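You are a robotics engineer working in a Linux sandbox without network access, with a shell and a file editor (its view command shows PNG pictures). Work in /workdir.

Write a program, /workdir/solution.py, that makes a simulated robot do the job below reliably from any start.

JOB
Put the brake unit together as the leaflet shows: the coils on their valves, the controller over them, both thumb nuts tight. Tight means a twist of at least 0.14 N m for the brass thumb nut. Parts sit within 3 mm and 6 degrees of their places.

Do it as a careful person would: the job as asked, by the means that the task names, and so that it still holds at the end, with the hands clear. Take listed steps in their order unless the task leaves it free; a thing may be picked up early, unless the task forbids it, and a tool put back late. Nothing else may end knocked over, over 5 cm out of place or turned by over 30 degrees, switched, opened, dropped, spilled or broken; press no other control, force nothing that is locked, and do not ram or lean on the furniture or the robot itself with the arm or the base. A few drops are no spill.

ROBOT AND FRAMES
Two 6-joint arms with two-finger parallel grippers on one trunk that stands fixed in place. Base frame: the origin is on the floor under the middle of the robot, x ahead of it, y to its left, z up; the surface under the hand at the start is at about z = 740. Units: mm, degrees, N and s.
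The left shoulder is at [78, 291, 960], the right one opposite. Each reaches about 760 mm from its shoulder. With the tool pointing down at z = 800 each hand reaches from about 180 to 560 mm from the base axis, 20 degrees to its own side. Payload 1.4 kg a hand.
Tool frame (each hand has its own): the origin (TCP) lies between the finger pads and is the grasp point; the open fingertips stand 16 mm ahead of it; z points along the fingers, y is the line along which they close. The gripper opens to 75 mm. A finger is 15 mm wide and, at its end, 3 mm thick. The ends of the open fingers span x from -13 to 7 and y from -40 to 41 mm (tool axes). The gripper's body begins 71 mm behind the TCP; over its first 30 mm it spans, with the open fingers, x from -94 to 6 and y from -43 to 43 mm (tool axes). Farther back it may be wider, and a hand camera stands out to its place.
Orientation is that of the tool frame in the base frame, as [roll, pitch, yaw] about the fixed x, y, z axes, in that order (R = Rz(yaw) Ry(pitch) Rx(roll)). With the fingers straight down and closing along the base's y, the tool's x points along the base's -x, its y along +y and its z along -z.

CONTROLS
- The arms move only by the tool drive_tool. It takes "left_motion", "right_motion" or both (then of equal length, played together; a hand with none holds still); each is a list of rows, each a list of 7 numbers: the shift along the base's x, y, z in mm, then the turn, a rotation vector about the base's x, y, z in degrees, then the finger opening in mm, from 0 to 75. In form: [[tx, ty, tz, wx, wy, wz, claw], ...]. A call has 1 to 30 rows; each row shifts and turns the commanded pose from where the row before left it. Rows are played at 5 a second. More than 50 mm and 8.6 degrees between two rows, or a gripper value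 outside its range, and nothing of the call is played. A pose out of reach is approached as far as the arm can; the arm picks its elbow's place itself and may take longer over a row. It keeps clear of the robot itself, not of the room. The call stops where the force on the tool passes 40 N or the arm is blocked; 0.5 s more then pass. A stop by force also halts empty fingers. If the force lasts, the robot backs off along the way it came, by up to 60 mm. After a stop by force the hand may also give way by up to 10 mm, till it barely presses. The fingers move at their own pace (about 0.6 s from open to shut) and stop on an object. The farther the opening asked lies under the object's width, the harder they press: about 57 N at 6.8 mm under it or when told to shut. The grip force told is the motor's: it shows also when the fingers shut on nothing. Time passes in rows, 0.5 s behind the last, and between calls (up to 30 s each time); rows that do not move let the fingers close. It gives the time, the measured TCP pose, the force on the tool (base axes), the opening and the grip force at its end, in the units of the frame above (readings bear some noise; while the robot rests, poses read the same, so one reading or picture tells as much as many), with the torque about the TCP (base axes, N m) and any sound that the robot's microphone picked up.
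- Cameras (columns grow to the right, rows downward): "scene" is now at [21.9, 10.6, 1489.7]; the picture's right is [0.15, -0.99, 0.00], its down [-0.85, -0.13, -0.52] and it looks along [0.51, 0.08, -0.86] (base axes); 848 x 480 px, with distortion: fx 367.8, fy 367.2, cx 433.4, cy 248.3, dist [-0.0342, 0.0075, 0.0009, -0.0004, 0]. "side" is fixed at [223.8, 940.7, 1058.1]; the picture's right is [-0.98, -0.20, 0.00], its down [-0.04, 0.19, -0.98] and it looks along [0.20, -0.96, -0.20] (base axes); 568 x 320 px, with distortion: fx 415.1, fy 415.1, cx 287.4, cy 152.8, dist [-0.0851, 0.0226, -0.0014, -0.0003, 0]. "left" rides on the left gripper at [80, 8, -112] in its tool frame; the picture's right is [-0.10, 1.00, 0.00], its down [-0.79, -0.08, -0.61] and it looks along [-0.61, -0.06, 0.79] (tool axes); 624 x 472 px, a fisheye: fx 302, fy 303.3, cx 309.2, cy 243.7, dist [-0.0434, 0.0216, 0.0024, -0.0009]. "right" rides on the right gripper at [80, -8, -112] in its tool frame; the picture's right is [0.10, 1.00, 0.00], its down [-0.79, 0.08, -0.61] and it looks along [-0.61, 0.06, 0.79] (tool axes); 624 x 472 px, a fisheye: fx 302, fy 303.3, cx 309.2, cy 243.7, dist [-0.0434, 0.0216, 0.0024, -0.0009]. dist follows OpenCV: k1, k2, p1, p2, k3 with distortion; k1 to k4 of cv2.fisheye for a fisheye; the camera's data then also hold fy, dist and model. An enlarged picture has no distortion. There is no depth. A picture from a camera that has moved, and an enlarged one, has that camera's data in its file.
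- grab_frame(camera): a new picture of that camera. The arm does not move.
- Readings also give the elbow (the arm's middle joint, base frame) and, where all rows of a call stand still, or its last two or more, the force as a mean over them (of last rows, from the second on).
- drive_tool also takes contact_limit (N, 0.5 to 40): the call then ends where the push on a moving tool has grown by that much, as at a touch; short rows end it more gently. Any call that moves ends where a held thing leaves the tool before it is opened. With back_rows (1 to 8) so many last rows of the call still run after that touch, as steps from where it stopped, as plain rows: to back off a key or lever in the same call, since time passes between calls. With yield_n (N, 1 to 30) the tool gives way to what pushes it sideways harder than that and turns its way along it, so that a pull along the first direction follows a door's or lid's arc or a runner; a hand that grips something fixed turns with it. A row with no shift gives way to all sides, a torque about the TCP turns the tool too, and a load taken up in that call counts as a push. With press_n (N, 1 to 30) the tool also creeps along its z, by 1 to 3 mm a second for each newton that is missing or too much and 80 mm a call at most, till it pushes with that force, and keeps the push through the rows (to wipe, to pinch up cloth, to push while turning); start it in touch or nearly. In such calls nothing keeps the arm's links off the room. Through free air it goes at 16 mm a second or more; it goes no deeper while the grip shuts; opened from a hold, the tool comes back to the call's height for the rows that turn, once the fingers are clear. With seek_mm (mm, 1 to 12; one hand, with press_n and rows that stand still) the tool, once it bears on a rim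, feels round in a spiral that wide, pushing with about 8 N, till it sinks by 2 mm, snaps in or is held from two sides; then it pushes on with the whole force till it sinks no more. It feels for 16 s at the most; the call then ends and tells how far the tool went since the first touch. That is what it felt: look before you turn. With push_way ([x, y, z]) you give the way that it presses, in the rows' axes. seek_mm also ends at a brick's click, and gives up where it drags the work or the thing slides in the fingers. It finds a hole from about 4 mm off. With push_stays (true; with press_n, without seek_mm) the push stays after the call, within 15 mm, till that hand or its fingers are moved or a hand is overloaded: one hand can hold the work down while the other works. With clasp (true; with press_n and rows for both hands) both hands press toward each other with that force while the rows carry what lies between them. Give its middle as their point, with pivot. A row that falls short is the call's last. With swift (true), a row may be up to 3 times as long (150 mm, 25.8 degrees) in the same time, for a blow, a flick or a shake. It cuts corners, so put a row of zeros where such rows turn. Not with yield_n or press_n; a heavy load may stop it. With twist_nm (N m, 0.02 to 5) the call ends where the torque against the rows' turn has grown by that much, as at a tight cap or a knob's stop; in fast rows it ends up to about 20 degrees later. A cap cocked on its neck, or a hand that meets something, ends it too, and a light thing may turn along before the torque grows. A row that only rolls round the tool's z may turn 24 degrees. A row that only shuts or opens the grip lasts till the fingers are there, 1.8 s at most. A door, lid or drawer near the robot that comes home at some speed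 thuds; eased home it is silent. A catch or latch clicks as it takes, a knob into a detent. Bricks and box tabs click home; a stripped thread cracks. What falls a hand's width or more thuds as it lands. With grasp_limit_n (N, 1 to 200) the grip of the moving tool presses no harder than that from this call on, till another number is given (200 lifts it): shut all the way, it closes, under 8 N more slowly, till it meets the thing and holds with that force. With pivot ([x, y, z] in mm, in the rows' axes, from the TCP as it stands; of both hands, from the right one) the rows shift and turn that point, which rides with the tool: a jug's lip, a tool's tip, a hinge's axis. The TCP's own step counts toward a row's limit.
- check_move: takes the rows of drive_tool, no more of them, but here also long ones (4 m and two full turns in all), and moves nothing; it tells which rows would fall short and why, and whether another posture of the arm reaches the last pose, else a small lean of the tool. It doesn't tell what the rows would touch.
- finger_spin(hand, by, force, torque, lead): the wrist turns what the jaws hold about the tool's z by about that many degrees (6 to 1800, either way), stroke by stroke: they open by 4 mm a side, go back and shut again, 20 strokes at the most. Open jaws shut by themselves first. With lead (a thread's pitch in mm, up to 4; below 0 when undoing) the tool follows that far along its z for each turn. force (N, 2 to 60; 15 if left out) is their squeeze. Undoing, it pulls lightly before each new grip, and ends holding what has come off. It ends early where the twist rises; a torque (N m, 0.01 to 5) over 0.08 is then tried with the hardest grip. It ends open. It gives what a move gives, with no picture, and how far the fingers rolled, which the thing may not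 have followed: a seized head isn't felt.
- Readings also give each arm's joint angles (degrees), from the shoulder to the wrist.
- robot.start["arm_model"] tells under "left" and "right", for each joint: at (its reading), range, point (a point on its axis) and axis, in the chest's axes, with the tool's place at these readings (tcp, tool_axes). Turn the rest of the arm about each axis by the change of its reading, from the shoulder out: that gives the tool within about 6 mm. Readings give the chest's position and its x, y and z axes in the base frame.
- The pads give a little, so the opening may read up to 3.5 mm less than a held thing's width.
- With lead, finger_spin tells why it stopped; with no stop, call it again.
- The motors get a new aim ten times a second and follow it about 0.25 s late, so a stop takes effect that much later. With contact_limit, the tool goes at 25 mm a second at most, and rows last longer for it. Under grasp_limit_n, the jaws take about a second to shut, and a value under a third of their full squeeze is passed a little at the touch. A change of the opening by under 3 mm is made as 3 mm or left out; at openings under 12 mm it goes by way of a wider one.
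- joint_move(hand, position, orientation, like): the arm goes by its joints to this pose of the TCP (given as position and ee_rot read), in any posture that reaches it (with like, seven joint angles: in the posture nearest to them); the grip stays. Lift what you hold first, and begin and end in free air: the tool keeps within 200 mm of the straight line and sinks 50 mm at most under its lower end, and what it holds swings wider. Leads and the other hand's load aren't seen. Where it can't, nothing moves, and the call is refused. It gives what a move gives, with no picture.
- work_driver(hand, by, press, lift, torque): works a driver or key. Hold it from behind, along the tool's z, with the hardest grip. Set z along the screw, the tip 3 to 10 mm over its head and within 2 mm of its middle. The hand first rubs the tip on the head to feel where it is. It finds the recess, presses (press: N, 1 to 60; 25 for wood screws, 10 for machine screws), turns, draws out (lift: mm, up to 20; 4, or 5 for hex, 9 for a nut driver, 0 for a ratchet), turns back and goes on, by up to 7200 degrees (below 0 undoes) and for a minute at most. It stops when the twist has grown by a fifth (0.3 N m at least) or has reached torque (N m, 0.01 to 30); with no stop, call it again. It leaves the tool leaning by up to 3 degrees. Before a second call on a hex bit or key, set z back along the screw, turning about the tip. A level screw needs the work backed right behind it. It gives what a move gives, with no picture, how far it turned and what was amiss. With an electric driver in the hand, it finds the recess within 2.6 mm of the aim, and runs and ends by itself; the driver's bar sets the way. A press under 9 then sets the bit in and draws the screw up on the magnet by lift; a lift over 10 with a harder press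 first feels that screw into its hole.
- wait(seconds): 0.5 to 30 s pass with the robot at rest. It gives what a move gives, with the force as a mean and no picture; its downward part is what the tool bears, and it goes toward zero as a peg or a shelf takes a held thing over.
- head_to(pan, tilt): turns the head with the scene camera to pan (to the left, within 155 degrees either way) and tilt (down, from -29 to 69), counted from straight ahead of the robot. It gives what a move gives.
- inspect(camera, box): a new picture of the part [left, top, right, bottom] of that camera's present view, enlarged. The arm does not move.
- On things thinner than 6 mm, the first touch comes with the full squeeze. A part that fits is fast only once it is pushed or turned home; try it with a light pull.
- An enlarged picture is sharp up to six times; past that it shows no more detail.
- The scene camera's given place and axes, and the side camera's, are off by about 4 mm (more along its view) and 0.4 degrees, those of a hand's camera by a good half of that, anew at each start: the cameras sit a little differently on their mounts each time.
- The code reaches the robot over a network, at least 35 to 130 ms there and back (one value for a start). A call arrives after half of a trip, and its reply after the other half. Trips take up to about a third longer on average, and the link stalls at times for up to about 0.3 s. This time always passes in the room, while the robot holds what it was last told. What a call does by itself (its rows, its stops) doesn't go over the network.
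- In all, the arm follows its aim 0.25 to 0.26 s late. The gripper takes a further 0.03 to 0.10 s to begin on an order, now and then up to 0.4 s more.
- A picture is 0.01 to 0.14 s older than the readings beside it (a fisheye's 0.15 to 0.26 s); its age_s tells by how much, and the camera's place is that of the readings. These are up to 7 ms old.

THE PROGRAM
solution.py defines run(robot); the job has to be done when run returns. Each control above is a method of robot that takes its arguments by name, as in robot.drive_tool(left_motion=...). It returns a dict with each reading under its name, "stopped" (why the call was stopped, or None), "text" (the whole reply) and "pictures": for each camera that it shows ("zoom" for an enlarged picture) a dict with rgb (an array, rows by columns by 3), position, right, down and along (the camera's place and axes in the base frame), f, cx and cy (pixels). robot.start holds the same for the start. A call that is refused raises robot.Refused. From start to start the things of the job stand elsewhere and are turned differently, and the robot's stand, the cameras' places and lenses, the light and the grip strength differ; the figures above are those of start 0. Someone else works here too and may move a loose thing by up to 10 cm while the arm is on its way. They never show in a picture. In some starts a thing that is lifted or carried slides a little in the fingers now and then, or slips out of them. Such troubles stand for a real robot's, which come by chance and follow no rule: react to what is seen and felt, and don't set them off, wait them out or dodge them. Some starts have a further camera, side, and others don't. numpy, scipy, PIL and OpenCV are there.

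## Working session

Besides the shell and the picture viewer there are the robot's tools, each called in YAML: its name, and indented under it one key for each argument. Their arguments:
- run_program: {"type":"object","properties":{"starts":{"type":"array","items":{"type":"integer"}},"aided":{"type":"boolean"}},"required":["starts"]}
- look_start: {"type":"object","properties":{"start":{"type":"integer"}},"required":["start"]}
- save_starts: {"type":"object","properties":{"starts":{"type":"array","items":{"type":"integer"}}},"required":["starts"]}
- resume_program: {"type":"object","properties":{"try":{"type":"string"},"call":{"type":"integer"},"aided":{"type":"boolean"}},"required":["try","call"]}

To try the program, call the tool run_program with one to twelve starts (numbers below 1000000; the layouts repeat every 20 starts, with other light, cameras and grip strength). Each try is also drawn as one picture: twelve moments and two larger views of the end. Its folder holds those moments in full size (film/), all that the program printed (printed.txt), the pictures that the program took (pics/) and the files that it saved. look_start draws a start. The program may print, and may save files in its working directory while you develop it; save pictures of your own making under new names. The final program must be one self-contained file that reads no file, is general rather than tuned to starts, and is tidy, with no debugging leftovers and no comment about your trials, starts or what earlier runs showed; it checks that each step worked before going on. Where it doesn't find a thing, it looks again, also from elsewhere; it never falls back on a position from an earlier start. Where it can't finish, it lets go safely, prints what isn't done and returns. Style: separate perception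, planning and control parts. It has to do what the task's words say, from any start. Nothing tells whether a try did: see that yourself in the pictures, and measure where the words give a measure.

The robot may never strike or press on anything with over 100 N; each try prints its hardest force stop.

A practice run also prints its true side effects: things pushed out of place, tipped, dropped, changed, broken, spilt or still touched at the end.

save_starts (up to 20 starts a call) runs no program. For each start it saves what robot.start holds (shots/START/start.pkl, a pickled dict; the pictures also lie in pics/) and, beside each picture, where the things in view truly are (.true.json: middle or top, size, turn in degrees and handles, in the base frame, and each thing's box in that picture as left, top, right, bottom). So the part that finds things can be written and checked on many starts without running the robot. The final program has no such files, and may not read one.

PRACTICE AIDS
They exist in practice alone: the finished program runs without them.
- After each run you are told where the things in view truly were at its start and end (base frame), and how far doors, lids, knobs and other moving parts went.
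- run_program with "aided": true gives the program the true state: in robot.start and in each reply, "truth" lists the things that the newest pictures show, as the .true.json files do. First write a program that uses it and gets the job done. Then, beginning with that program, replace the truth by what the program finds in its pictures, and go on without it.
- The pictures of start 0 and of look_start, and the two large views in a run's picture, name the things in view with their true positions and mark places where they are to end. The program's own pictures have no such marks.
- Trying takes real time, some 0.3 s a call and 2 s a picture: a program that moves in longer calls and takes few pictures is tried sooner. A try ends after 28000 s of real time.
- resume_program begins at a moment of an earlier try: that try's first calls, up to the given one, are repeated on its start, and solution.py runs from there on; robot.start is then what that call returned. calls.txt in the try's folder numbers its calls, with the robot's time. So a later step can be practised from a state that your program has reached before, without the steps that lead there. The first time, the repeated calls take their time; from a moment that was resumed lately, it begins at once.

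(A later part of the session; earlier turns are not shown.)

```bash
cd /workdir; cat src/10_geometry* src/20_kit* src/30_vision*
```

```text
"""Assembles the brake unit: six coils, the controller and two thumb nuts.

The arms' readings are too coarse for this job, so every fine move is guided by
a hand camera: solid models of the parts are fitted to its pictures, and the
hand is moved by the difference between what is seen and what is wanted.

Poses are 4 x 4 matrices. Units are mm, degrees, N and N m.
"""
from dataclasses import dataclass, replace
from functools import cached_property, lru_cache, partial
from itertools import product
from operator import itemgetter

import cv2
import numpy as np
from scipy.spatial import ConvexHull
from scipy.spatial.transform import Rotation


class Trouble(Exception):
    """A step did not go as planned."""


# =============================================================================
# Geometry
# =============================================================================

X, Y, Z = np.eye(3)


def unit(vector):
    return vector / (np.linalg.norm(vector, axis=-1, keepdims=True) + 1e-12)


def angle_between(a, b):
    return float(np.degrees(np.arccos(np.clip(unit(a) @ unit(b), -1, 1))))


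def heading(vector):
    return float(np.degrees(np.arctan2(vector[1], vector[0])))


def wrapped(degrees):
    return (degrees + 180) % 360 - 180


def turn(axis, degrees=1.0):
    """The rotation matrix of the rotation vector axis * degrees."""
    return cv2.Rodrigues(np.radians(np.asarray(axis, float) * degrees))[0]


def turn_vector(rotation):
    return Rotation.from_matrix(rotation).as_rotvec(degrees=True)


def turn_onto(a, b):
    """The least rotation that takes direction a to direction b."""
    axis = np.cross(unit(a), unit(b))
    if np.linalg.norm(axis) < 1e-6:
        axis = np.cross(a, X if abs(unit(a)[0]) < 0.9 else Y)
    return turn(unit(axis), angle_between(a, b))


def frame(position=(0, 0, 0), rotation=np.eye(3)):
    pose = np.eye(4)
    pose[:3, :3], pose[:3, 3] = rotation, position
    return pose


def inverse(pose):
    return frame(-pose[:3, :3].T @ pose[:3, 3], pose[:3, :3].T)


def place_of(pose):
    return pose[:3, 3].copy()


def axis_of(pose):
    return pose[:3, 2].copy()


def distance(a, b):
    return float(np.linalg.norm(a[:3, 3] - b[:3, 3]))


def carried(pose, points):
    """Points given in the frame of the pose, in the frame that holds the pose."""
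    return np.asarray(points, float) @ pose[:3, :3].T + pose[:3, 3]


def shifted(pose, shift):
    return frame(shift) @ pose


def raised(pose, rise):
    return shifted(pose, rise * Z)


def spun(pose, degrees):
    """The pose turned about its own z axis."""
    return pose @ frame(rotation=turn(Z, degrees))


def swing_between(a, b):
    """The rotation vector that takes pose a's axes to pose b's."""
    return turn_vector(b[:3, :3] @ a[:3, :3].T)


def blend(a, b, share):
    """The pose that lies this share of the straight way from a to b."""
    return frame(place_of(a) + share * (place_of(b) - place_of(a)), turn(swing_between(a, b), share) @ a[:3, :3])


def line_points(a, b, step):
    count = max(1, int(np.linalg.norm(b - a) / step))
    return a + np.outer((np.arange(count) + 0.5) / count, b - a), np.tile(unit(b - a), (count, 1))


class Hull:
    """A convex solid, given by its corners."""

    def __init__(self, corners, colour=None):
        self.corners, self.colour = np.array(corners, float), colour
        hull = ConvexHull(self.corners)
        self.planes = np.unique(hull.equations.round(6), axis=0)
        self.facets = self.corners[hull.simplices]

    def hit(self, origin, rays):
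        """How far each ray goes before it enters the solid."""
        height = self.planes[:, :3] @ origin + self.planes[:, 3]
        rate = rays @ self.planes[:, :3].T + 1e-12
        reach = -height / rate
        enter = np.where(rate < 0, reach, -np.inf).max(axis=1)
        leave = np.where(rate > 0, reach, np.inf).min(axis=1)
        return np.where((enter < leave) & (enter > 0), enter, np.inf)

    def clearance(self, points):
        return (points @ self.planes[:, :3].T + self.planes[:, 3]).max(axis=1)

    def skin(self, step):
        """Points that cover the surface."""
        patches = []
        for a, b, c in self.facets:
            count = int(np.ceil(max(map(np.linalg.norm, (b - a, c - a, c - b))) / step * 1.5))
            u, v = (g.ravel() / count for g in np.mgrid[:count + 1, :count + 1])
            patches.append((a + np.outer(u, b - a) + np.outer(v, c - a))[u + v < 1.0001])
        points = np.vstack(patches)
        _, first = np.unique(np.floor(points / step), axis=0, return_index=True)
        return np.vstack([self.corners, points[first]])


class Box(Hull):
    def __init__(self, xs, ys, zs, colour=None, sharp=True):
        super().__init__([(x, y, z) for x in xs for y in ys for z in zs], colour)
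        self.sharp = sharp

    def moved(self, pose):
        """The box shifted by a pose that doesn't turn it."""
        corners = carried(pose, self.corners)
        return Box(*zip(corners[0], corners[-1]), self.colour, self.sharp)

    def edges(self, eye, step):
        """Points on the edges, and the edges' directions there."""
        pairs = [(i, i | bit) for i in range(8) for bit in (1, 2, 4) if not i & bit]
        return [line_points(self.corners[i], self.corners[j], step) for i, j in pairs
                if self.sharp and np.linalg.norm(self.corners[i] - self.corners[j]) > 1]


class Round:
    """A cylinder along the z axis of the frame `at`."""

    def __init__(self, radius, zs, colour=None, at=np.eye(4), rims=(0, 1), sides=True):
        self.radius, self.zs, self.colour = radius, zs, colour
        self.at, self.back, self.rims, self.sides = at, inverse(at), rims, sides
        self.corners = carried(at, [(x, y, z) for x in (-radius, radius)
                                    for y in (-radius, radius) for z in zs])

    def hit(self, origin, rays):
        origin, rays = carried(self.back, origin), rays @ self.at[:3, :3] + 1e-12
        a = (rays[:, :2] ** 2).sum(axis=1)
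        b = rays[:, :2] @ origin[:2]
        square = b * b - a * (origin[:2] @ origin[:2] - self.radius ** 2)
        root = np.sqrt(np.maximum(square, 0))
        low, high = ((z - origin[2]) / rays[:, 2] for z in self.zs)
        enter = np.maximum((-b - root) / a, np.minimum(low, high))
        leave = np.minimum((-b + root) / a, np.maximum(low, high))
        return np.where((square > 0) & (enter < leave) & (enter > 0), enter, np.inf)

    def clearance(self, points):
        x, y, z = carried(self.back, points).T
        return np.maximum(np.hypot(x, y) - self.radius, np.maximum(self.zs[0] - z, z - self.zs[1]))

    def moved(self, pose):
        return Round(self.radius, self.zs, self.colour, pose @ self.at, self.rims, self.sides)

    def hull(self):
        ring = [turn(Z, angle) @ X * self.radius for angle in range(0, 360, 30)]
        return Hull(carried(self.at, [point + z * Z for point in ring for z in self.zs]))

    def edges(self, eye, step):
        """Points on the rims and on the outline as seen from the eye, and their directions."""
        angles = np.linspace(0, 2 * np.pi, max(10, int(2 * np.pi * self.radius / step)), endpoint=False)
        ring = np.column_stack([np.cos(angles), np.sin(angles), 0 * angles])
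        eye = carried(self.back, eye)
        off_axis = np.hypot(*eye[:2])
        if np.ptp(self.zs) < 0.04 and abs(eye[2] - self.zs[0]) < 0.3 * off_axis:
            return []  # a flat mark that is seen edge-on tells nothing
        found = [(ring * self.radius + self.zs[end] * Z, np.cross(Z, ring)) for end in self.rims]
        if self.sides and off_axis > 1.5 * self.radius:
            for sign in (-1, 1):
                spread = sign * np.degrees(np.arccos(self.radius / off_axis))
                foot = turn(Z, heading(eye) + spread) @ X * self.radius
                found.append(line_points(foot + self.zs[0] * Z, foot + self.zs[1] * Z, step))
        return [(carried(self.at, points), ways @ self.at[:3, :3].T) for points, ways in found]


def disc(radius, z, colour=None, at=np.eye(4), facing=1):
    """A flat round mark on a face at height z that looks up (facing 1) or down (-1)."""
    return Round(radius, sorted((z, z + 0.03 * facing)), colour, at, rims=(0,), sides=False)


@dataclass(eq=False)
class Body:
    """Solids at a pose."""
    solids: list
    pose: np.ndarray

    def hit(self, origin, rays):
        """For each ray, the distance to the first solid and that solid's number (-1: none)."""
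        origin, rays = carried(inverse(self.pose), origin), rays @ self.pose[:3, :3]
        reaches = np.array([solid.hit(origin, rays) for solid in self.solids])
        nearest = reaches.min(axis=0)
        return nearest, np.where(np.isfinite(nearest), reaches.argmin(axis=0), -1)

    @cached_property
    def bounds(self):
        corners = carried(self.pose, np.vstack([solid.corners for solid in self.solids]))
        return corners.min(axis=0), corners.max(axis=0)

    def clearance(self, points, horizon):
        """How far each point is from the body, up to the horizon; below zero inside it."""
        low, high = self.bounds
        near = ((points > low - horizon) & (points < high + horizon)).all(axis=1)
        result = np.full(len(points), float(horizon))
        if near.any():
            local = carried(inverse(self.pose), points[near])
            gaps = np.min([solid.clearance(local) for solid in self.solids], axis=0)
            result[near] = np.minimum(gaps, horizon)
        return result


def size_of(solids):
    return float(np.linalg.norm(np.ptp(np.vstack([solid.corners for solid in solids]), axis=0)))


# =============================================================================
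# Shapes of the kit and of the hands
# =============================================================================

# The block's frame lies in the middle of its top face, with x toward its motor.
# As the leaflet shows, the yellow coils go on the row by the motor.
BLOCK_HEIGHT, BOARD_THICKNESS = 46.0, 8.0
VALVE_HEIGHT, STUD_HEIGHT = 25.0, 41.0
VALVES = {'yellow': [(20, y) for y in (0, -30, 30)], 'blue': [(-20, y) for y in (0, -30, 30)]}
STUDS = [(33, 52), (-25, -52)]
PEGS = [(x, y) for x in (53, -7) for y in (130, 180, 230)] + [(-64, -158), (-64, -218)]
COIL_HEIGHT, NUT_HEIGHT, CONTROLLER_HEIGHT, CONNECTOR_HEIGHT = 22.0, 14.0, 32.0, 17.0


def stud_solids(x, y):
    at = frame((x, y, 0))
    return [Round(2.9, (0, STUD_HEIGHT - 1), None, at, rims=(0,)),
            Round(2.0, (STUD_HEIGHT - 1, STUD_HEIGHT), None, at, rims=(1,), sides=False)]


def cradle_solids():
    """The corner pieces that hold the block, and the board close by."""
    solids = [Box((-68, 68), (-84, 84), (-BLOCK_HEIGHT - 1, -BLOCK_HEIGHT), 'board', sharp=False)]
    for x, y in product((-1, 1), repeat=2):
        solids += [Box((x * 30.6, x * 53.4), (y * 62.7, y * 69.3), (-45.5, -37.3), 'metal'),
                   Box((x * 46.6, x * 53.4), (y * 46.6, y * 62.0), (-45.5, -37.3), 'metal')]
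    return solids


def block_solids():
    forward = turn(Y, 90)
    solids = [Box((-45.4, 45.4), (-61.5, 61.5), (-0.4, 0), 'metal'),
              Box((-45.4, 45.4), (-61.5, 61.5), (-BLOCK_HEIGHT, -0.5), sharp=False),
              Round(20.6, (48, 96), 'black', frame((0, 0, -22.5), forward), rims=(1,))]
    solids += [Round(6.45, (-49.2, -45), 'red', frame((0, y, -17), forward)) for y in (-33, -11, 11, 33)]
    for x, y in VALVES['yellow'] + VALVES['blue']:
        at = frame((x, y, 0))
        solids += [disc(6.5, 0, None, at), Round(4, (0, 22.5), None, at, rims=()),
                   Round(2.2, (22.5, VALVE_HEIGHT), None, at, rims=(1,), sides=False)]
    return solids + [solid for x, y in STUDS for solid in stud_solids(x, y)] + cradle_solids()


def board_solids():
    top = -BLOCK_HEIGHT
    pegs = [Round(3.5, (top, top + 9), 'grey', frame((x, y, 0))) for x, y in PEGS]
    return [Box((-99, 121), (-280, 280), (top - 20, top), 'board')] + pegs


def coil_solids(colour):
    """The frame lies in the middle; z points to the thick flange with the rings."""
    top = COIL_HEIGHT / 2
    rings = [disc(radius, top + 0.03 * i, material) for i, (radius, material) in enumerate(
        [(8.33, 'ring'), (7.33, colour), (6.33, 'ring'), (5.33, colour), (4.42, None)])]
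    return [Round(11, (5, top), colour), Round(11, (-top, -8), colour), Round(11.15, (-8, 5), 'copper'),
            disc(5.6, -top, facing=-1)] + rings


def nut_solids():
    """The frame lies in the middle; the collar is underneath."""
    top, waist = NUT_HEIGHT / 2, -3
    return [Round(12.42, (top - 0.05, top), 'brass', rims=(1,), sides=False),
            Round(12.42, (waist + 0.05, top - 0.05), 'brass side', rims=()),
            Round(12.42, (waist, waist + 0.05), 'brass', rims=(0,), sides=False),
            Round(6.5, (-top, waist), 'brass', rims=(0,)),
            disc(3.3, top), disc(3.3, -top, facing=-1)]


def controller_solids():
    """The frame lies in the middle of the lid; once fitted, its axes are the block's."""
    top = CONNECTOR_HEIGHT
    return [Box((-46, 46), (-62, 62), (-CONTROLLER_HEIGHT, 0), 'black'),
            Box((-12, 12), (-22, 22), (0, top), 'black'),
            Box((-9, 9), (-19, 19), (top, top + 0.05), 'black'),
            Box((-40, -23), (-7, 51), (0, 0.05), 'white'),
            Box((-7, 7), (-26, -21), (3.5, 14.5), 'latch')
            ] + [disc(3.5, 0, None, frame((x, y, 0))) for x, y in STUDS]


BLOCK, BOARD = block_solids(), board_solids()
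SHAPES = {'yellow': coil_solids('yellow'), 'blue': coil_solids('blue'),
          'nut': nut_solids(), 'controller': controller_solids()}
COILS, ROUND_PARTS = ('yellow', 'blue'), ('yellow', 'blue', 'nut')
NAMES = {'yellow': 'yellow coil', 'blue': 'blue coil', 'nut': 'thumb nut', 'controller': 'controller'}


@dataclass(eq=False)
class Part:
    kind: str
    pose: np.ndarray

    @property
    def body(self):
        return Body(SHAPES[self.kind], self.pose)

    @property
    def flipped(self):
        """A round part end for end, with its winding or its rim where it was."""
        return Part(self.kind, self.pose @ frame((0, 0, 4 if self.kind == 'nut' else -3), turn(X, 180)))

    def on(self, block):
        return Part(self.kind, block @ self.pose)


# The parts' places in the block's frame, in the leaflet's order.
CONTROLLER_SEAT = Part('controller', frame((0, 0, CONTROLLER_HEIGHT)))
COIL_SEATS = [Part(kind, frame((x, y, COIL_HEIGHT / 2))) for kind in COILS for x, y in VALVES[kind]]
NUT_SEATS = [Part('nut', frame((x, y, CONTROLLER_HEIGHT + NUT_HEIGHT / 2))) for x, y in STUDS]
SEATS = COIL_SEATS + [CONTROLLER_SEAT] + NUT_SEATS


def landmark_solids(filled):
    """What the seats are found by, in the block's frame: the controller once it is on, or else the block."""
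    covered = CONTROLLER_SEAT in filled
    parts = [seat for seat in filled if not (covered and seat in COIL_SEATS)]
    return ([] if covered else BLOCK) + [solid.moved(part.pose) for part in parts for solid in SHAPES[part.kind]]
< truncated lines 371-416 >
                     np.log(rgb.mean(axis=-1) + 6.0)], axis=-1)


def material_evidence(rgb):
    """For each material, by how much (a log ratio) each pixel speaks for it."""
    features, likelihoods = colour_features(rgb), {}
    for name, (_, mean, triangle) in MATERIALS.items():
        spread = np.zeros((3, 3))
        spread[np.tril_indices(3)] = triangle
        offsets = (features - np.float32(mean)) @ np.linalg.inv(spread).T.astype(np.float32)
        likelihoods[name] = (1 + (offsets ** 2).sum(axis=-1) / 6) ** -4.5 / abs(np.linalg.det(spread))
    anything = sum(MATERIALS[name][0] * value for name, value in likelihoods.items()) + 0.01
    return {name: np.clip(np.log(value / anything + 1e-6), -3, 3).astype(np.float32)
            for name, value in likelihoods.items()}


def camera_pose(picture):
    axes = np.column_stack([picture['right'], picture['down'], picture['along']])
    return frame(picture['position'], Rotation.from_matrix(axes).as_matrix())


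def lens_pixels(lens, points):
    """Where points of the camera's frame fall in its plain, distorted picture."""
    x, y, z = np.atleast_2d(points).T
    off_axis, k = np.hypot(x, y) + 1e-9, lens.get('dist', np.zeros(4))
    if lens.get('model') == 'fisheye':
        r = np.arctan2(off_axis, z)
        r = r * (1 + k[0] * r ** 2 + k[1] * r ** 4 + k[2] * r ** 6 + k[3] * r ** 8)
    else:
        r = np.minimum(off_axis / np.maximum(z, 1e-3), 2.0)
        r = r * (1 + k[0] * r ** 2 + k[1] * r ** 4)
    return np.column_stack([lens['f'] * r * x / off_axis + lens['cx'],
                            lens.get('fy', lens['f']) * r * y / off_axis + lens['cy']])


class View:
    """An enlarged picture, the camera's pose, and the bodies known to block the sight."""

    def __init__(self, picture, pose, gains, blockers=()):
        self.rgb = picture['rgb'].astype(np.float32) * np.float32(gains)
        self.f, self.centre = picture['f'], np.array([picture['cx'], picture['cy']])
        self.pose, self.blockers = pose, list(blockers)
        self.height, self.width = self.rgb.shape[:2]

    @property
    def eye(self):
        return place_of(self.pose)

    @cached_property
    def smooth(self):
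        return cv2.GaussianBlur(self.rgb, (0, 0), 0.8)

    @cached_property
    def evidence(self):
        return material_evidence(self.smooth)

    @cached_property
    def blocked(self):
        return self.outlines(self.blockers)

    def outlines(self, bodies):
        """Marks the pixels in which these bodies, or their close surroundings, may show."""
        mask = np.zeros((self.height, self.width), np.uint8)
        for body in bodies:
            for solid in body.solids:
                outline = cv2.convexHull(np.int32(self.pixels(carried(body.pose, solid.corners))))
                cv2.fillConvexPoly(mask, outline, 1)
                cv2.polylines(mask, [outline], True, 1, 1 + int(self.f * 0.012))
        return mask

    def pixels(self, points):
        local = carried(inverse(self.pose), points)
        return self.f * local[..., :2] / np.maximum(local[..., 2:], 5.0) + self.centre

    def rays(self, pixels):
        flat = (np.asarray(pixels, float) - self.centre) / self.f
        return unit(np.concatenate([flat, np.ones_like(flat[..., :1])], axis=-1)) @ self.pose[:3, :3].T

    def on_level(self, pixels, z):
        rays = self.rays(pixels)
        return self.eye + rays * (z - self.eye[2]) / rays[..., 2:]

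    def scale(self, point):
        """Pixels per mm at a point."""
        return self.f / max(carried(inverse(self.pose), point)[2], 20.0)

    def shows(self, pixels, margin=3):
        x, y = np.moveaxis(np.int32(np.clip(pixels, -1e4, 1e4)), -1, 0)
        inside = (x >= margin) & (x < self.width - margin) & (y >= margin) & (y < self.height - margin)
        return inside & (self.blocked[y.clip(0, self.height - 1), x.clip(0, self.width - 1)] == 0)


def sampled(image, pixels):
    pixels = np.float32(pixels)
    return cv2.remap(image, pixels[..., 0], pixels[..., 1], cv2.INTER_LINEAR, borderMode=cv2.BORDER_REPLICATE)


def painted(view, body, cells, others=()):
    """The body as the camera would see it: a grid of pixels, a solid for each, and the middle of what shows."""
    low, high = body.bounds
    corners = view.pixels([(x, y, z) for x in (low[0], high[0]) for y in (low[1], high[1])
                           for z in (low[2], high[2])])
    (left, top), (right, bottom) = corners.min(axis=0), corners.max(axis=0)
    left, top = max(left, -view.width), max(top, -view.height)
    right, bottom = min(right, 2 * view.width), min(bottom, 2 * view.height)
    grid = np.stack(np.meshgrid(np.arange(left, max(right, left + cells), cells),
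                                np.arange(top, max(bottom, top + cells), cells)), axis=-1)
    rays = view.rays(grid.reshape(-1, 2))
    reach, numbers = body.hit(view.eye, rays)
    for other in others:
        numbers[other.hit(view.eye, rays)[0] < reach] = -1
    shown = numbers >= 0
    middle = view.eye + reach[shown] @ rays[shown] / shown.sum() if shown.any() else place_of(body.pose)
    return grid, numbers.reshape(grid.shape[:2]), middle


def colour_match(view, body, others=()):
    """The evidence for the body's colours: its sum (in mm squared), and its mean over what shows."""
    size = size_of(body.solids)
    scale = view.scale(place_of(body.pose))
    step = max(1.0, size * scale / 110)
    grid, numbers, _ = painted(view, body, step, others)
    shown, total, count = view.shows(grid), 0.0, 0
    for number, solid in enumerate(body.solids):
        where = shown & (numbers == number)
        if solid.colour and where.any():
            x, y = np.int32(grid[where] + 0.5).T
            total += view.evidence[solid.colour][y, x].sum()
            count += len(x)
    return total * (step / scale) ** 2, total / max(count, 1)


def colour_search(view, solids, poses, reach, others=()):
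    """Slides each pose across the picture, by `reach` mm at most, to where the colours fit best.

    Returns (score, pose) pairs, the best first.
    """
    size = size_of(solids)
    scale = view.scale(place_of(poses[0]))
    cell = max(1.0, scale * max(size / 90, 0.9))
    span = int(np.ceil(reach * scale / cell))
    maps = {colour: cv2.blur(view.evidence[colour] * (view.blocked == 0), (int(cell) | 1,) * 2)
            for colour in {solid.colour for solid in solids} - {None}}
    results = []
    for pose in poses:
        grid, numbers, middle = painted(view, Body(solids, pose), cell, others)
        corner = grid[0, 0] - span * cell
        window = np.array([[cell, 0, corner[0]], [0, cell, corner[1]]])
        extent = (grid.shape[1] + 2 * span, grid.shape[0] + 2 * span)
        scores = np.zeros((2 * span + 1, 2 * span + 1), np.float32)
        for colour, image in maps.items():
            stencil = np.isin(numbers, [i for i, solid in enumerate(solids) if solid.colour == colour])
            if stencil.any():
                patch = cv2.warpAffine(image, window, extent, flags=cv2.INTER_LINEAR | cv2.WARP_INVERSE_MAP)
                scores += cv2.matchTemplate(patch, np.float32(stencil), cv2.TM_CCORR)
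        row, column = np.unravel_index(scores.argmax(), scores.shape)
        ray = view.rays(view.pixels(middle) + cell * (np.array([column, row]) - span))
        shift = view.eye + ray * np.linalg.norm(middle - view.eye) - middle
        results.append((float(scores.max()) * (cell / view.scale(middle)) ** 2, shifted(pose, shift)))
    return sorted(results, key=lambda result: -result[0])


def open_edges(eye, body, step, others):
    """Points on the body's edges that nothing hides from the eye, and the edges' directions there."""
    pieces = [piece for solid in body.solids for piece in solid.edges(carried(inverse(body.pose), eye), step)]
    points = carried(body.pose, np.vstack([piece[0] for piece in pieces]))
    ways = np.vstack([piece[1] for piece in pieces]) @ body.pose[:3, :3].T
    for cover in (*others, body):
        keep = cover.hit(eye, unit(points - eye))[0] > np.linalg.norm(points - eye, axis=1) - 0.6
        points, ways = points[keep], ways[keep]
    return points, ways


def visible_edges(view, body, step, others):
    """Points on the body's edges that the picture should show, their pixels, and their normals there."""
    points, ways = open_edges(view.eye, body, step, others)
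    pixels = view.pixels(points)
    along, keep = unit(view.pixels(points + 0.1 * ways) - pixels), view.shows(pixels)
    return points[keep], pixels[keep], (along @ [[0, -1], [1, 0]])[keep]


def find_edges(view, body, pixels, strides, span):
    """Looks across each edge, `span` strides to either side, for the best match: its offset and strength."""
    offsets = np.arange(-span - 3, span + 4)
    path = pixels[:, None] + offsets[None, :, None] * strides[:, None]
    along = strides[:, None] @ [[0, 1], [-1, 0]]
    profile = sum(sampled(view.smooth, path + side * along) for side in (-1.2, 0, 1.2)) / 3
    change = profile[:, 4:-2] - profile[:, 2:-4]
    shade = change.mean(axis=2, keepdims=True)
    contrast = np.sqrt(shade[..., 0] ** 2 + 3 * ((change - shade) ** 2).mean(axis=2))
    contrast /= profile.mean(axis=(1, 2))[:, None] + 25
    contrast *= view.shows(path[:, 3:-3])
    merit = np.sqrt(contrast) * np.exp(-0.5 * (offsets[3:-3] / (span + 1.0)) ** 2)
    colours = np.array([solid.colour or '' for solid in body.solids] + [''])
    for side, part in ((-1, slice(0, -6)), (1, slice(6, None))):
        beside = colours[body.hit(view.eye, view.rays(pixels + side * 2.5 * strides))[1]]
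        for colour in set(beside) - {''}:
            rows = beside == colour
            merit[rows] *= 0.35 + 0.65 / (1 + np.exp(-1.5 * sampled(view.evidence[colour], path[rows, part])))
    peaks = (contrast[:, 1:-1] >= contrast[:, :-2]) & (contrast[:, 1:-1] > contrast[:, 2:])
    best = (merit[:, 1:-1] * peaks).argmax(axis=1) + 1
    rows = np.arange(len(best))
    before, peak, after = (contrast[rows, best + i] for i in (-1, 0, 1))
    fraction = np.clip(0.5 * (before - after) / (before - 2 * peak + after - 1e-9), -1, 1)
    strength = np.clip((peak - 0.012) / 0.05, 0, 1) * peaks[rows, best - 1]
    return offsets[3:-3][best] + fraction, strength


@dataclass
class Fit:
    pose: np.ndarray
    support: float = 0.0  # the share of the expected edges that was found in place
    colour: float = -3.0  # the mean evidence for the expected colours
    score: float = -1e9  # the summed evidence for them
    doubt: float = np.inf  # how far off the position may be, in mm


def pull_of(view, points, normals):
    """By how much each point moves along its normal in the picture when it is shifted along x, y and z."""
    pixels = view.pixels(points)
    return np.column_stack([((view.pixels(points + 0.01 * axis) - pixels) * normals).sum(axis=1) / 0.01
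                            for axis in (X, Y, Z)])


def fit_edges(view, solids, pose, reach, others=(), sway=20.0, rise=50.0):
    """Moves the pose until the model's edges lie on the picture's, which are within `reach` mm.

    It is held to its first tilt by `sway` degrees and to its first height by `rise` mm.
    """
    first, scale = pose, view.scale(place_of(pose))
    size = size_of(solids)
    step = max(2.0 / scale, size / 130)
    widest = max(reach * scale, 3.0)
    is_round = all(isinstance(solid, Round) for solid in solids)
    stiffness = 1 / np.array([50, 50, rise, sway, sway, 20.0]) ** 2
    for span, power in zip(np.int32(np.ceil(np.r_[widest, np.geomspace(widest, 3, 4), 3])), (1, 1, 1, 1, 0.7, 0.5)):
        body = Body(solids, pose)
        points, pixels, normals = visible_edges(view, body, step, others)
        if len(points) < 20:
            return Fit(pose)
        # Edges near the camera move farther in the picture, so they are looked for in longer strides.
        nearness = np.linalg.norm(pull_of(view, points, normals), axis=1, keepdims=True) / (1.15 * scale)
        stride = np.clip(nearness, 1, 8) ** power
        offsets, strength = find_edges(view, body, pixels, normals * stride, span)
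        goals, local = pixels + offsets[:, None] * normals * stride, carried(inverse(pose), points)
        for tolerance in np.maximum(span * np.array([0.7, 0.4, 0.25, 0.2]), 0.7):
            points = carried(pose, local)
            misses = ((goals - view.pixels(points)) * normals / stride).sum(axis=1)
            pull = pull_of(view, points, normals / stride)
            twist = np.radians(np.cross(points - place_of(pose), pull))
            if is_round:
                twist -= np.outer(twist @ axis_of(pose), axis_of(pose))
            jacobian = np.hstack([pull, twist])
            weights = 0.3 * strength / (1 + (misses / tolerance) ** 2) ** 2
            strayed = np.r_[place_of(pose) - place_of(first), turn_vector(pose[:3, :3] @ first[:3, :3].T)]
            normal_matrix = jacobian.T @ (jacobian * weights[:, None]) + np.diag(stiffness)
            move = np.linalg.solve(normal_matrix, jacobian.T @ (weights * misses) - stiffness * strayed)
            if is_round:
                move[3:] -= (move[3:] @ axis_of(pose)) * axis_of(pose)
            pose = frame(place_of(pose) + move[:3], turn(move[3:]) @ pose[:3, :3])
    support = float(np.mean(strength * np.exp(-0.5 * (misses / max(1.1, 0.15 * scale)) ** 2)))
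    score, colour = colour_match(view, Body(solids, pose), others)
    doubt = float(np.sqrt(np.trace(np.linalg.inv(normal_matrix)[:3, :3])))
    return Fit(pose, support if colour > -2 else 0.0, colour, score, doubt)


def neighbours(eye, pose, depth, spin=0, lean=0):
    """Poses that look much like this one: nearer and farther, spun, and leaning."""
    sight = unit(place_of(pose) - eye)
    swings = {(0, 0, 0), (0, 0, spin), (0, 0, -spin), (lean, 0, 0), (-lean, 0, 0), (0, lean, 0), (0, -lean, 0)}
    return [shifted(pose @ frame(rotation=turn(swing)), sight * step)
            for swing in sorted(swings) for step in np.unique(np.linspace(-depth, depth, 5))]


def locate(view, solids, guesses, reach, others=(), enough=0.75):
    """The best fit near any of the guesses, whose positions may be `reach` mm off.

    Until a fit is good enough, the surroundings of the best one are searched again in finer steps.
    """
    size = size_of(solids)
    if size > 100 and reach > 6:
        guesses = [pose for guess in guesses for pose in neighbours(view.eye, guess, reach, spin=4)]
    best = Fit(guesses[0])
    for _ in range(3):
        for _, pose in colour_search(view, solids, guesses, reach, others)[:4]:
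            fit = fit_edges(view, solids, pose, 1 + size / 60, others)
            if 0.2 < fit.support < enough:
                fit = fit_edges(view, solids, fit.pose, 1 + size / 60, others)
            best = max(best, fit, key=lambda fit: fit.support)
            if best.support > enough:
                return best
        steps = (10, 4, 4) if size > 100 else (0, 0, 8)
        guesses, reach = neighbours(view.eye, best.pose, *steps), 10
    return best
```

```bash
cd /workdir; tail -25 src/20_kit.py; head -32 src/30_vision.py; cat src/40_cameras.py src/45_survey.py
```

```text
def landmark_solids(filled):
    """What the seats are found by, in the block's frame: the controller once it is on, or else the block."""
    covered = CONTROLLER_SEAT in filled
    parts = [seat for seat in filled if not (covered and seat in COIL_SEATS)]
    return ([] if covered else BLOCK) + [solid.moved(part.pose) for part in parts for solid in SHAPES[part.kind]]


# How far over its place a part meets its valve or studs.
ENTRY = {'yellow': VALVE_HEIGHT, 'blue': VALVE_HEIGHT, 'controller': STUD_HEIGHT,
         'nut': STUD_HEIGHT - CONTROLLER_HEIGHT}

# A finger in the tool frame, as (x, thickness, z) outward from its inner face.
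FINGER_TIP = 16.0
FINGER = [[(6, 3, FINGER_TIP), (-6, 3, FINGER_TIP), (6, 8, -3), (-25, 7, -3)],
          [(6, 8, -3), (-25, 7, -3), (6, 30, -48), (-70, 20, -48)],
          [(6, 31, -48), (-95, 20, -48), (6, 31, -72), (-95, 20, -72)]]


def finger_solids(opening):
    return [Hull([(x, side * (opening / 2 + y), z) for x, thickness, z in piece for y in (0, thickness)])
            for side in (-1, 1) for piece in FINGER]


# =============================================================================
# Perception: pictures and the fitting of models to them
# =============================================================================

# Per material: its share of a usual picture; the mean of log(red / green), log(blue / green)
# and log(brightness) after white balance; and the lower triangle of their spread.
MATERIALS = {
    'table': (0.30, (-0.16, -0.16, 4.79), (0.025, 0.00, 0.025, 0.00, 0.01, 0.25)),
    'board': (0.30, (-0.41, 0.33, 4.47), (0.05, -0.02, 0.03, -0.02, 0.01, 0.27)),
    'blue': (0.02, (-0.43, 0.53, 4.40), (0.12, -0.06, 0.05, 0.15, 0.02, 0.28)),
    'yellow': (0.02, (0.19, -1.19, 4.64), (0.045, -0.16, 0.24, 0.04, 0.09, 0.35)),
    'copper': (0.02, (0.45, -0.55, 3.86), (0.10, -0.12, 0.20, 0.11, -0.06, 0.26)),
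    'brass': (0.02, (0.25, -0.84, 4.54), (0.045, -0.04, 0.08, -0.02, 0.16, 0.26)),
    'brass side': (0.02, (-0.02, -0.60, 4.05), (0.13, -0.24, 0.14, 0.14, 0.03, 0.22)),
    'latch': (0.01, (0.29, -1.29, 4.54), (0.045, -0.25, 0.24, -0.14, 0.16, 0.40)),
    'red': (0.01, (0.97, -0.01, 4.12), (0.20, -0.04, 0.12, -0.04, -0.14, 0.27)),
    'black': (0.08, (0.03, -0.05, 3.90), (0.05, -0.02, 0.045, 0.05, -0.02, 0.30)),
    'grey': (0.08, (0.02, -0.05, 5.05), (0.03, -0.01, 0.035, -0.04, 0.09, 0.30)),
    'metal': (0.00, (0.02, -0.05, 4.60), (0.04, -0.01, 0.06, 0.00, 0.00, 0.55)),
    'white': (0.04, (0.03, -0.07, 5.25), (0.03, 0.00, 0.03, -0.02, 0.05, 0.32)),
    'ring': (0.02, (0.05, -0.18, 4.83), (0.10, -0.31, 0.11, 0.03, -0.05, 0.25)),
}
TABLE_COLOUR = np.array([110.0, 130.0, 110.0])


def colour_features(rgb):
    logs = np.log(rgb + 6.0)
    return np.stack([logs[..., 0] - logs[..., 1], logs[..., 2] - logs[..., 1],
                     np.log(rgb.mean(axis=-1) + 6.0)], axis=-1)


def material_evidence(rgb):
class Camera:
    """One of the robot's cameras, with its colours balanced on the table in front of the robot."""

    def __init__(self, robot, name, table_points):
        self.robot, self.name = robot, name
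        self.lens = robot.grab_frame(camera=name)['pictures'][name]
        self.pose = camera_pose(self.lens)
        self.size = np.array(self.lens['rgb'].shape[1::-1])
        pixels = lens_pixels(self.lens, carried(inverse(self.pose), table_points))
        x, y = np.int32(pixels[((pixels > 0) & (pixels < self.size - 1)).all(axis=1)]).T
        self.gains = TABLE_COLOUR / np.median(self.lens['rgb'][y, x] + 1.0, axis=0)

    def view(self, points, blockers=(), correction=np.eye(4)):
        """An enlarged picture that shows the points, as far as they are in sight."""
        pixels = lens_pixels(self.lens, carried(inverse(self.pose), points)).clip(0, self.size)
        low, high = pixels.min(axis=0), pixels.max(axis=0)
        half = np.clip((high - low) / 2, self.size / 12, self.size * 0.45)
        if self.lens.get('model') == 'fisheye':
            half = np.full(2, min(half.max(), self.size.min() * 0.45))
        middle = np.clip((low + high) / 2, half, self.size - half - 1)
        box = [int(value) for value in (*(middle - half), *(middle + half))]
        picture = self.robot.inspect(camera=self.name, box=box)['pictures']['zoom']
        return View(picture, correction @ camera_pose(picture), self.gains, blockers)


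def around(points, radius):
    return np.vstack([points + radius * way for way in (X, -X, Y, -Y, Z, -Z)])


def table_patch(ys):
    """Points of the bare table just ahead of the robot."""
    return np.array([(x, y, 740) for x in range(230, 380, 10) for y in range(*ys, 10)], float)


def fingertip_ray(view, backdrop, expected):
    """The line of sight to a fingertip: the topmost patch that is darker than with the finger elsewhere."""
    darker = np.uint8(view.smooth.mean(axis=2) < 0.62 * backdrop.smooth.mean(axis=2))
    pixels = np.argwhere(cv2.morphologyEx(darker, cv2.MORPH_OPEN, np.ones((3, 3))))[:, ::-1]
    scale = view.scale(expected)
    pixels = pixels[(np.abs(pixels - view.pixels(expected)) < 9 * scale).all(axis=1)]
    return view.rays(pixels[:int(6 * scale ** 2)].mean(axis=0) if len(pixels) else view.pixels(expected))


def mount_error(tool, views, gaps):
    """How far a hand's camera is from its given place, in the tool frame, told by the fingertips at two openings."""
    rows, misses = [], []
    for (view, backdrop, gap), side in product(zip(views, views[::-1], gaps), (-1, 1)):
        tip = carried(tool, [5.5, side * (gap / 2 + 1.5), FINGER_TIP - 1])
        ray = fingertip_ray(view, backdrop, tip)
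        across = np.eye(3) - np.outer(ray, ray)
        rows.append(across @ tool[:3, :3])
        misses.append(across @ (tip - view.eye))
    solutions = []
    for spare in range(4):
        matrix, wanted = np.vstack(np.delete(rows, spare, 0)), np.delete(misses, spare, 0).ravel()
        shift = np.linalg.lstsq(matrix, wanted, rcond=None)[0]
        solutions.append((np.abs(matrix @ shift - wanted).max(), shift))
    residue, shift = min(solutions, key=lambda solution: solution[0])
    return shift if residue < 0.6 and np.linalg.norm(shift) < 12 else np.zeros(3)


# =============================================================================
# Perception: the survey of the table
# =============================================================================

TABLE_GUESS = 740.0
SEARCH_XS, SEARCH_WIDTH = (190, 790), 680
WIDE_TILES = [(xs, ys) for xs in ((210, 500), (470, 740)) for ys in ((-580, 40), (0, 620))]
SMALL_TILES = [((x, x + 260), (y, y + 260)) for x in (240, 480) for y in range(-610, 400, 240)]
PART_COLOURS = ['yellow', 'blue', 'ring', 'copper', 'brass', 'brass side']


def area_points(xs, ys, level):
    return np.array([(x, y, z) for x in xs for y in ys for z in (level, level + 30)], float)


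def spots(view, colours, level, size, least):
    """Where patches of these colours, `size` mm wide, show over a level: (strength, point) pairs."""
    evidence = np.max([view.evidence[colour] for colour in colours], axis=0).clip(-1, 3)
    width = size * view.scale(view.on_level(view.centre, level))
    strength = cv2.GaussianBlur(evidence, (0, 0), width / 3)
    peaks = strength >= cv2.dilate(strength, np.ones((int(2 * width) | 1,) * 2))
    rows, columns = np.nonzero(peaks & (strength > least) & (view.blocked == 0))
    found = zip(strength[rows, columns], view.on_level(np.column_stack([columns, rows]), level))
    return sorted(found, key=lambda spot: -spot[0])


def across_sight(eye, a, b):
    """How far apart two points seem from the eye, in mm at the first one."""
    return float(np.linalg.norm(np.cross(a - eye, unit(b - eye))))


def attitudes(kind):
    """The ways in which a loose part may stand, lean or lie, in groups, the likeliest first."""
    if kind == 'controller':
        return [[turn(Z, yaw) @ turn(way, tilt) for yaw in range(0, 360, 10) for way in ways]
                for tilt, ways in ((0, [X]), (18, [X, -X, Y, -Y]), (38, [X, -X, Y, -Y]))]
    return [[turn(Z, yaw) @ turn(Y, tilt) for tilt, step in ((0, 360), (180, 360), (25, 60), (55, 45), (90, 20))
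             for yaw in range(0, 360, step)]]


def lowered(part, eye, ground, level):
    """The part's pose slid along the line of sight to the lowest place where it is free and in view."""
    sight, skin = unit(place_of(part.pose) - eye), part_skin(part.kind)[:, :3]
    for height in np.arange(level, level + 130, 1.0):
        pose = shifted(part.pose, sight * (height - carried(part.pose, skin)[:, 2].min()) / sight[2])
        points = carried(pose, skin)
        reach, rays = np.linalg.norm(points - eye, axis=1), unit(points - eye)
        if all(body.clearance(points, 1).min() > -1.2 for body in ground):
            if np.mean(np.min([body.hit(eye, rays)[0] for body in ground], axis=0) < reach - 3) < 0.75:
                break
    return pose


def refined(view, part, ground):
    """The fit of a part whose pose is roughly known."""
    spans, rise = ((2, 1.2), 2) if part.kind in ROUND_PARTS else ((4, 2.5), 8)
    fit = Fit(part.pose)
    for span in spans:
        fit = fit_edges(view, SHAPES[part.kind], fit.pose, span, ground, rise=rise)
    return fit


def best_part(view, kinds, rotations, point, reach, ground, level):
    """The part that fits best near the point in one of these attitudes, or None if none fits well."""
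    found = []
    for kind in kinds:
        place = place_of(lowered(Part(kind, frame(point)), view.eye, ground, level))
        ranked = colour_search(view, SHAPES[kind], [frame(place, rotation) for rotation in rotations], reach, ground)
        found += [(score, kind, pose) for score, pose in ranked[:5]]
    top = max(score for score, _, _ in found)

    def rated(part):
        fit = refined(view, part, ground)
        merit = fit.support + 0.4 * fit.score / top if fit.support > 0.58 and fit.colour > 0.8 else 0.0
        return merit, Part(part.kind, fit.pose)
    merit, best = max((rated(Part(kind, pose)) for score, kind, pose in found if score > max(0.6 * top, 30)),
                      key=itemgetter(0), default=(0.0, None))
    if best and best.kind in ROUND_PARTS:
        merit, best = max((merit, best), rated(best.flipped), key=itemgetter(0))
    return best if merit else None


def recognise(view, kinds, point, reach, ground, level):
    """The part of one of these kinds that shows near the point, or None."""
    for rotations in attitudes(kinds[0]):
        part = best_part(view, kinds, rotations, point, reach, ground, level)
        if part:
            return Part(part.kind, lowered(part, view.eye, ground, level))
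    return None


class Clutter:
    """Whatever else stands on the table, taken to rise steeply from its outline."""
    CELL, SLOPE, HIGHEST, CORNER = 4.0, 1.9, 150.0, np.array([260.0, -720])

    def __init__(self, view, level, kit):
        cells = np.moveaxis(np.mgrid[:160, :360], 0, -1) * self.CELL + self.CORNER
        pixels = view.pixels(np.dstack([cells, np.full(cells.shape[:2], level)]))
        strange = np.uint8((cv2.blur(view.evidence['table'], (3, 3)) < -2) & (view.outlines(kit) == 0))
        foreign = sampled(strange, pixels) * view.shows(pixels)
        foreign = cv2.morphologyEx(foreign, cv2.MORPH_OPEN, cv2.getStructuringElement(cv2.MORPH_ELLIPSE, (11, 11)))
        self.depth = (cv2.distanceTransform(foreign, cv2.DIST_L2, 5)
                      - cv2.distanceTransform(1 - foreign, cv2.DIST_L2, 5)) * self.CELL
        self.level = level
        self.bounds = np.array([self.CORNER[0], -2000, level]), np.array([2000, 2000, level + self.HIGHEST])

    def inside(self, points):
        """How far within the outline the points lie; below zero outside it."""
        cells = np.int32((points[..., :2] - self.CORNER) / self.CELL).clip(0, np.array(self.depth.shape) - 1)
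        return self.depth[cells[..., 0], cells[..., 1]]

    def clearance(self, points, horizon):
        over = points[:, 2] - self.level
        flank = (over - self.SLOPE * self.inside(points)) / np.hypot(1, self.SLOPE)
        return np.minimum(np.maximum(flank, over - self.HIGHEST), horizon)


@dataclass
class Scene:
    block: np.ndarray
    filled: list  # the seats that hold their parts
    loose: list
    clutter: Clutter = None

    @property
    def level(self):
        return self.block[2, 3] - BLOCK_HEIGHT - BOARD_THICKNESS

    @property
    def fitted(self):
        return [seat.on(self.block) for seat in self.filled]

    @property
    def ground(self):
        """What a loose part can rest on."""
        return [Body(BOARD[:1], self.block), Body(BLOCK[:3], self.block)] + [
            part.body for part in self.fitted + [part for part in self.loose if part.kind == 'controller']]

    def landmark(self, *without):
        return Body(landmark_solids([seat for seat in self.filled if seat not in without]), self.block)

    def lacking(self, *kinds):
        """How many parts of these kinds are neither fitted nor found."""
        return sum(part.kind in kinds for part in SEATS) - sum(part.kind in kinds for part in self.filled + self.loose)

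    def obstacles(self, *without):
        table = Body([Box((-500, 1500), (-1500, 1500), (-100, 0))], frame(self.level * Z))
        parts = [part for part in self.loose if part not in without]
        parts += [seat.on(self.block) for seat in self.filled if seat not in without]
        return [PLATFORM, table, self.clutter, Body(BOARD, self.block), Body(BLOCK, self.block)] + [
            part.body for part in parts]


class Search:
    """Adds the loose parts that a camera at `eye` sees to the scene. `look` takes a view of given points."""

    def __init__(self, scene, eye, look):
        self.scene, self.eye, self.look = scene, eye, look

    def confirm(self, part):
        """Adds a part that was seen before, if it is still there."""
        view = self.look(around(place_of(part.pose), 0.8 * size_of(SHAPES[part.kind])))
        fit = fit_edges(view, SHAPES[part.kind], part.pose, 3, self.scene.ground, rise=0.5)
        if fit.support > 0.62 and fit.colour > 0.8 and distance(fit.pose, part.pose) < 4:
            self.scene.loose.append(Part(part.kind, fit.pose))

    def examine(self, kinds, point, size):
        """Adds the part that shows at the point, if there is one."""
        scene = self.scene
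        present = scene.loose + scene.fitted
        if not (SEARCH_XS[0] < point[0] < SEARCH_XS[1] and abs(point[1]) < SEARCH_WIDTH) or any(
                across_sight(self.eye, point, place_of(part.pose)) < size for part in present if part.kind in kinds):
            return
        view = self.look(around(point, 2.2 * size))
        part = recognise(view, kinds, point, 0.7 * size, scene.ground, scene.level)
        if part and scene.lacking(part.kind) and not any(
                other.kind == part.kind and distance(other.pose, part.pose) < 15 for other in present):
            scene.loose.append(part)

    def for_controller(self, view):
        for _, point in spots(view, ['black'], self.scene.level + CONTROLLER_HEIGHT, 60, 0.0):
            if self.scene.lacking('controller'):
                self.examine(['controller'], point, 55)

    def for_round_parts(self, tiles):
        scene, seeds = self.scene, []
        for tile in tiles if scene.lacking(*ROUND_PARTS) else []:
            seeds += spots(self.look(area_points(*tile, scene.level)), PART_COLOURS, scene.level + 11, 14, 0.3)
        seeds.sort(key=lambda seed: (scene.clutter.inside(seed[1]) > -10, -seed[0]))
        for _, point in seeds[:45]:
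            if scene.lacking(*ROUND_PARTS) and scene.clutter.inside(point) < 20:
                self.examine(ROUND_PARTS, point, 15)


class Scout:
    """Surveys the table with the head's camera, while the arms are parked."""

    def __init__(self, robot):
        self.robot, self.pan, self.camera = robot, None, None
        self.scene = Scene(None, [], [])

    def find_block(self, filled):
        """The block is told by its red plugs; on the leaflet's drawings its edges don't fit."""
        solids, block = landmark_solids(filled), self.scene.block
        if block is not None:
            view = self.camera.view(around(place_of(block), 110))
            for shape in (solids, landmark_solids([CONTROLLER_SEAT])):
                fit = fit_edges(view, shape, block, 2, rise=0.5)
                if fit.support > 0.45 and distance(fit.pose, block) < 2.8:
                    return block
        level = TABLE_GUESS + BLOCK_HEIGHT + BOARD_THICKNESS
        view = self.camera.view(area_points((300, 700), (-450, 450), level))
        for _, plugs in spots(view, ['red'], level - 17, 30, -0.9)[:None if block is None else 1]:
            guess = frame(plugs + [49, 0, 17])
            close = self.camera.view(around(place_of(guess), 110))
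            fit = locate(close, solids, [spun(guess, yaw) for yaw in (0, -12, 12)], 20)
            if fit.support > 0.55 and angle_between(axis_of(fit.pose), Z) < 8:
                upright = frame(place_of(fit.pose), turn(Z, heading(fit.pose[:3, 0])))
                return fit_edges(close, solids, upright, 1.5, sway=0.01, rise=2).pose
        if block is None:
            raise Trouble('the valve block is not to be seen')
        return block  # something lies over it

    def filled_seats(self, block, settled):
        """The seats in which parts are seen, and those whose parts were seen there and can't come off."""
        view = self.camera.view(around(carried(block, [0, 0, 10]), 95))

        def holds(seat, rises=(0,), play=2.8):
            for pose in (raised(seat.on(block).pose, rise) for rise in rises):
                fit = fit_edges(view, SHAPES[seat.kind], pose, 2, sway=3, rise=0.5)
                if fit.support > 0.35 and fit.colour > 0.3 and distance(fit.pose, pose) < play:
                    return True
            return False
        filled = [seat for seat in COIL_SEATS if seat in settled or holds(seat)]
        if filled == COIL_SEATS and (CONTROLLER_SEAT in settled or holds(CONTROLLER_SEAT)):
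            filled += [CONTROLLER_SEAT] + [seat for seat in NUT_SEATS if seat in settled or holds(seat, (0, 3, 6, 9), 4)]
        return filled

    def survey(self, pan, tight):
        if pan != self.pan:
            self.robot.head_to(pan=pan, tilt=58)
            self.pan, self.camera = pan, Camera(self.robot, 'scene', table_patch((-300, 300)))
        settled = [seat for seat in self.scene.filled if seat not in NUT_SEATS] + tight
        block = self.find_block(settled)
        scene = Scene(block, self.filled_seats(block, settled), [])
        search = Search(scene, place_of(self.camera.pose), self.camera.view)
        for part in self.scene.loose:
            if scene.lacking(part.kind):
                search.confirm(part)
        wide = self.camera.view(area_points((260, 900), (-720, 720), scene.level))
        search.for_controller(wide)
        kit = [Body(BOARD, block), Body(BLOCK, block)] + [part.body for part in scene.loose + scene.fitted]
        scene.clutter = Clutter(wide, scene.level, kit)
        search.for_round_parts(WIDE_TILES)
        self.scene = scene
        return scene
```

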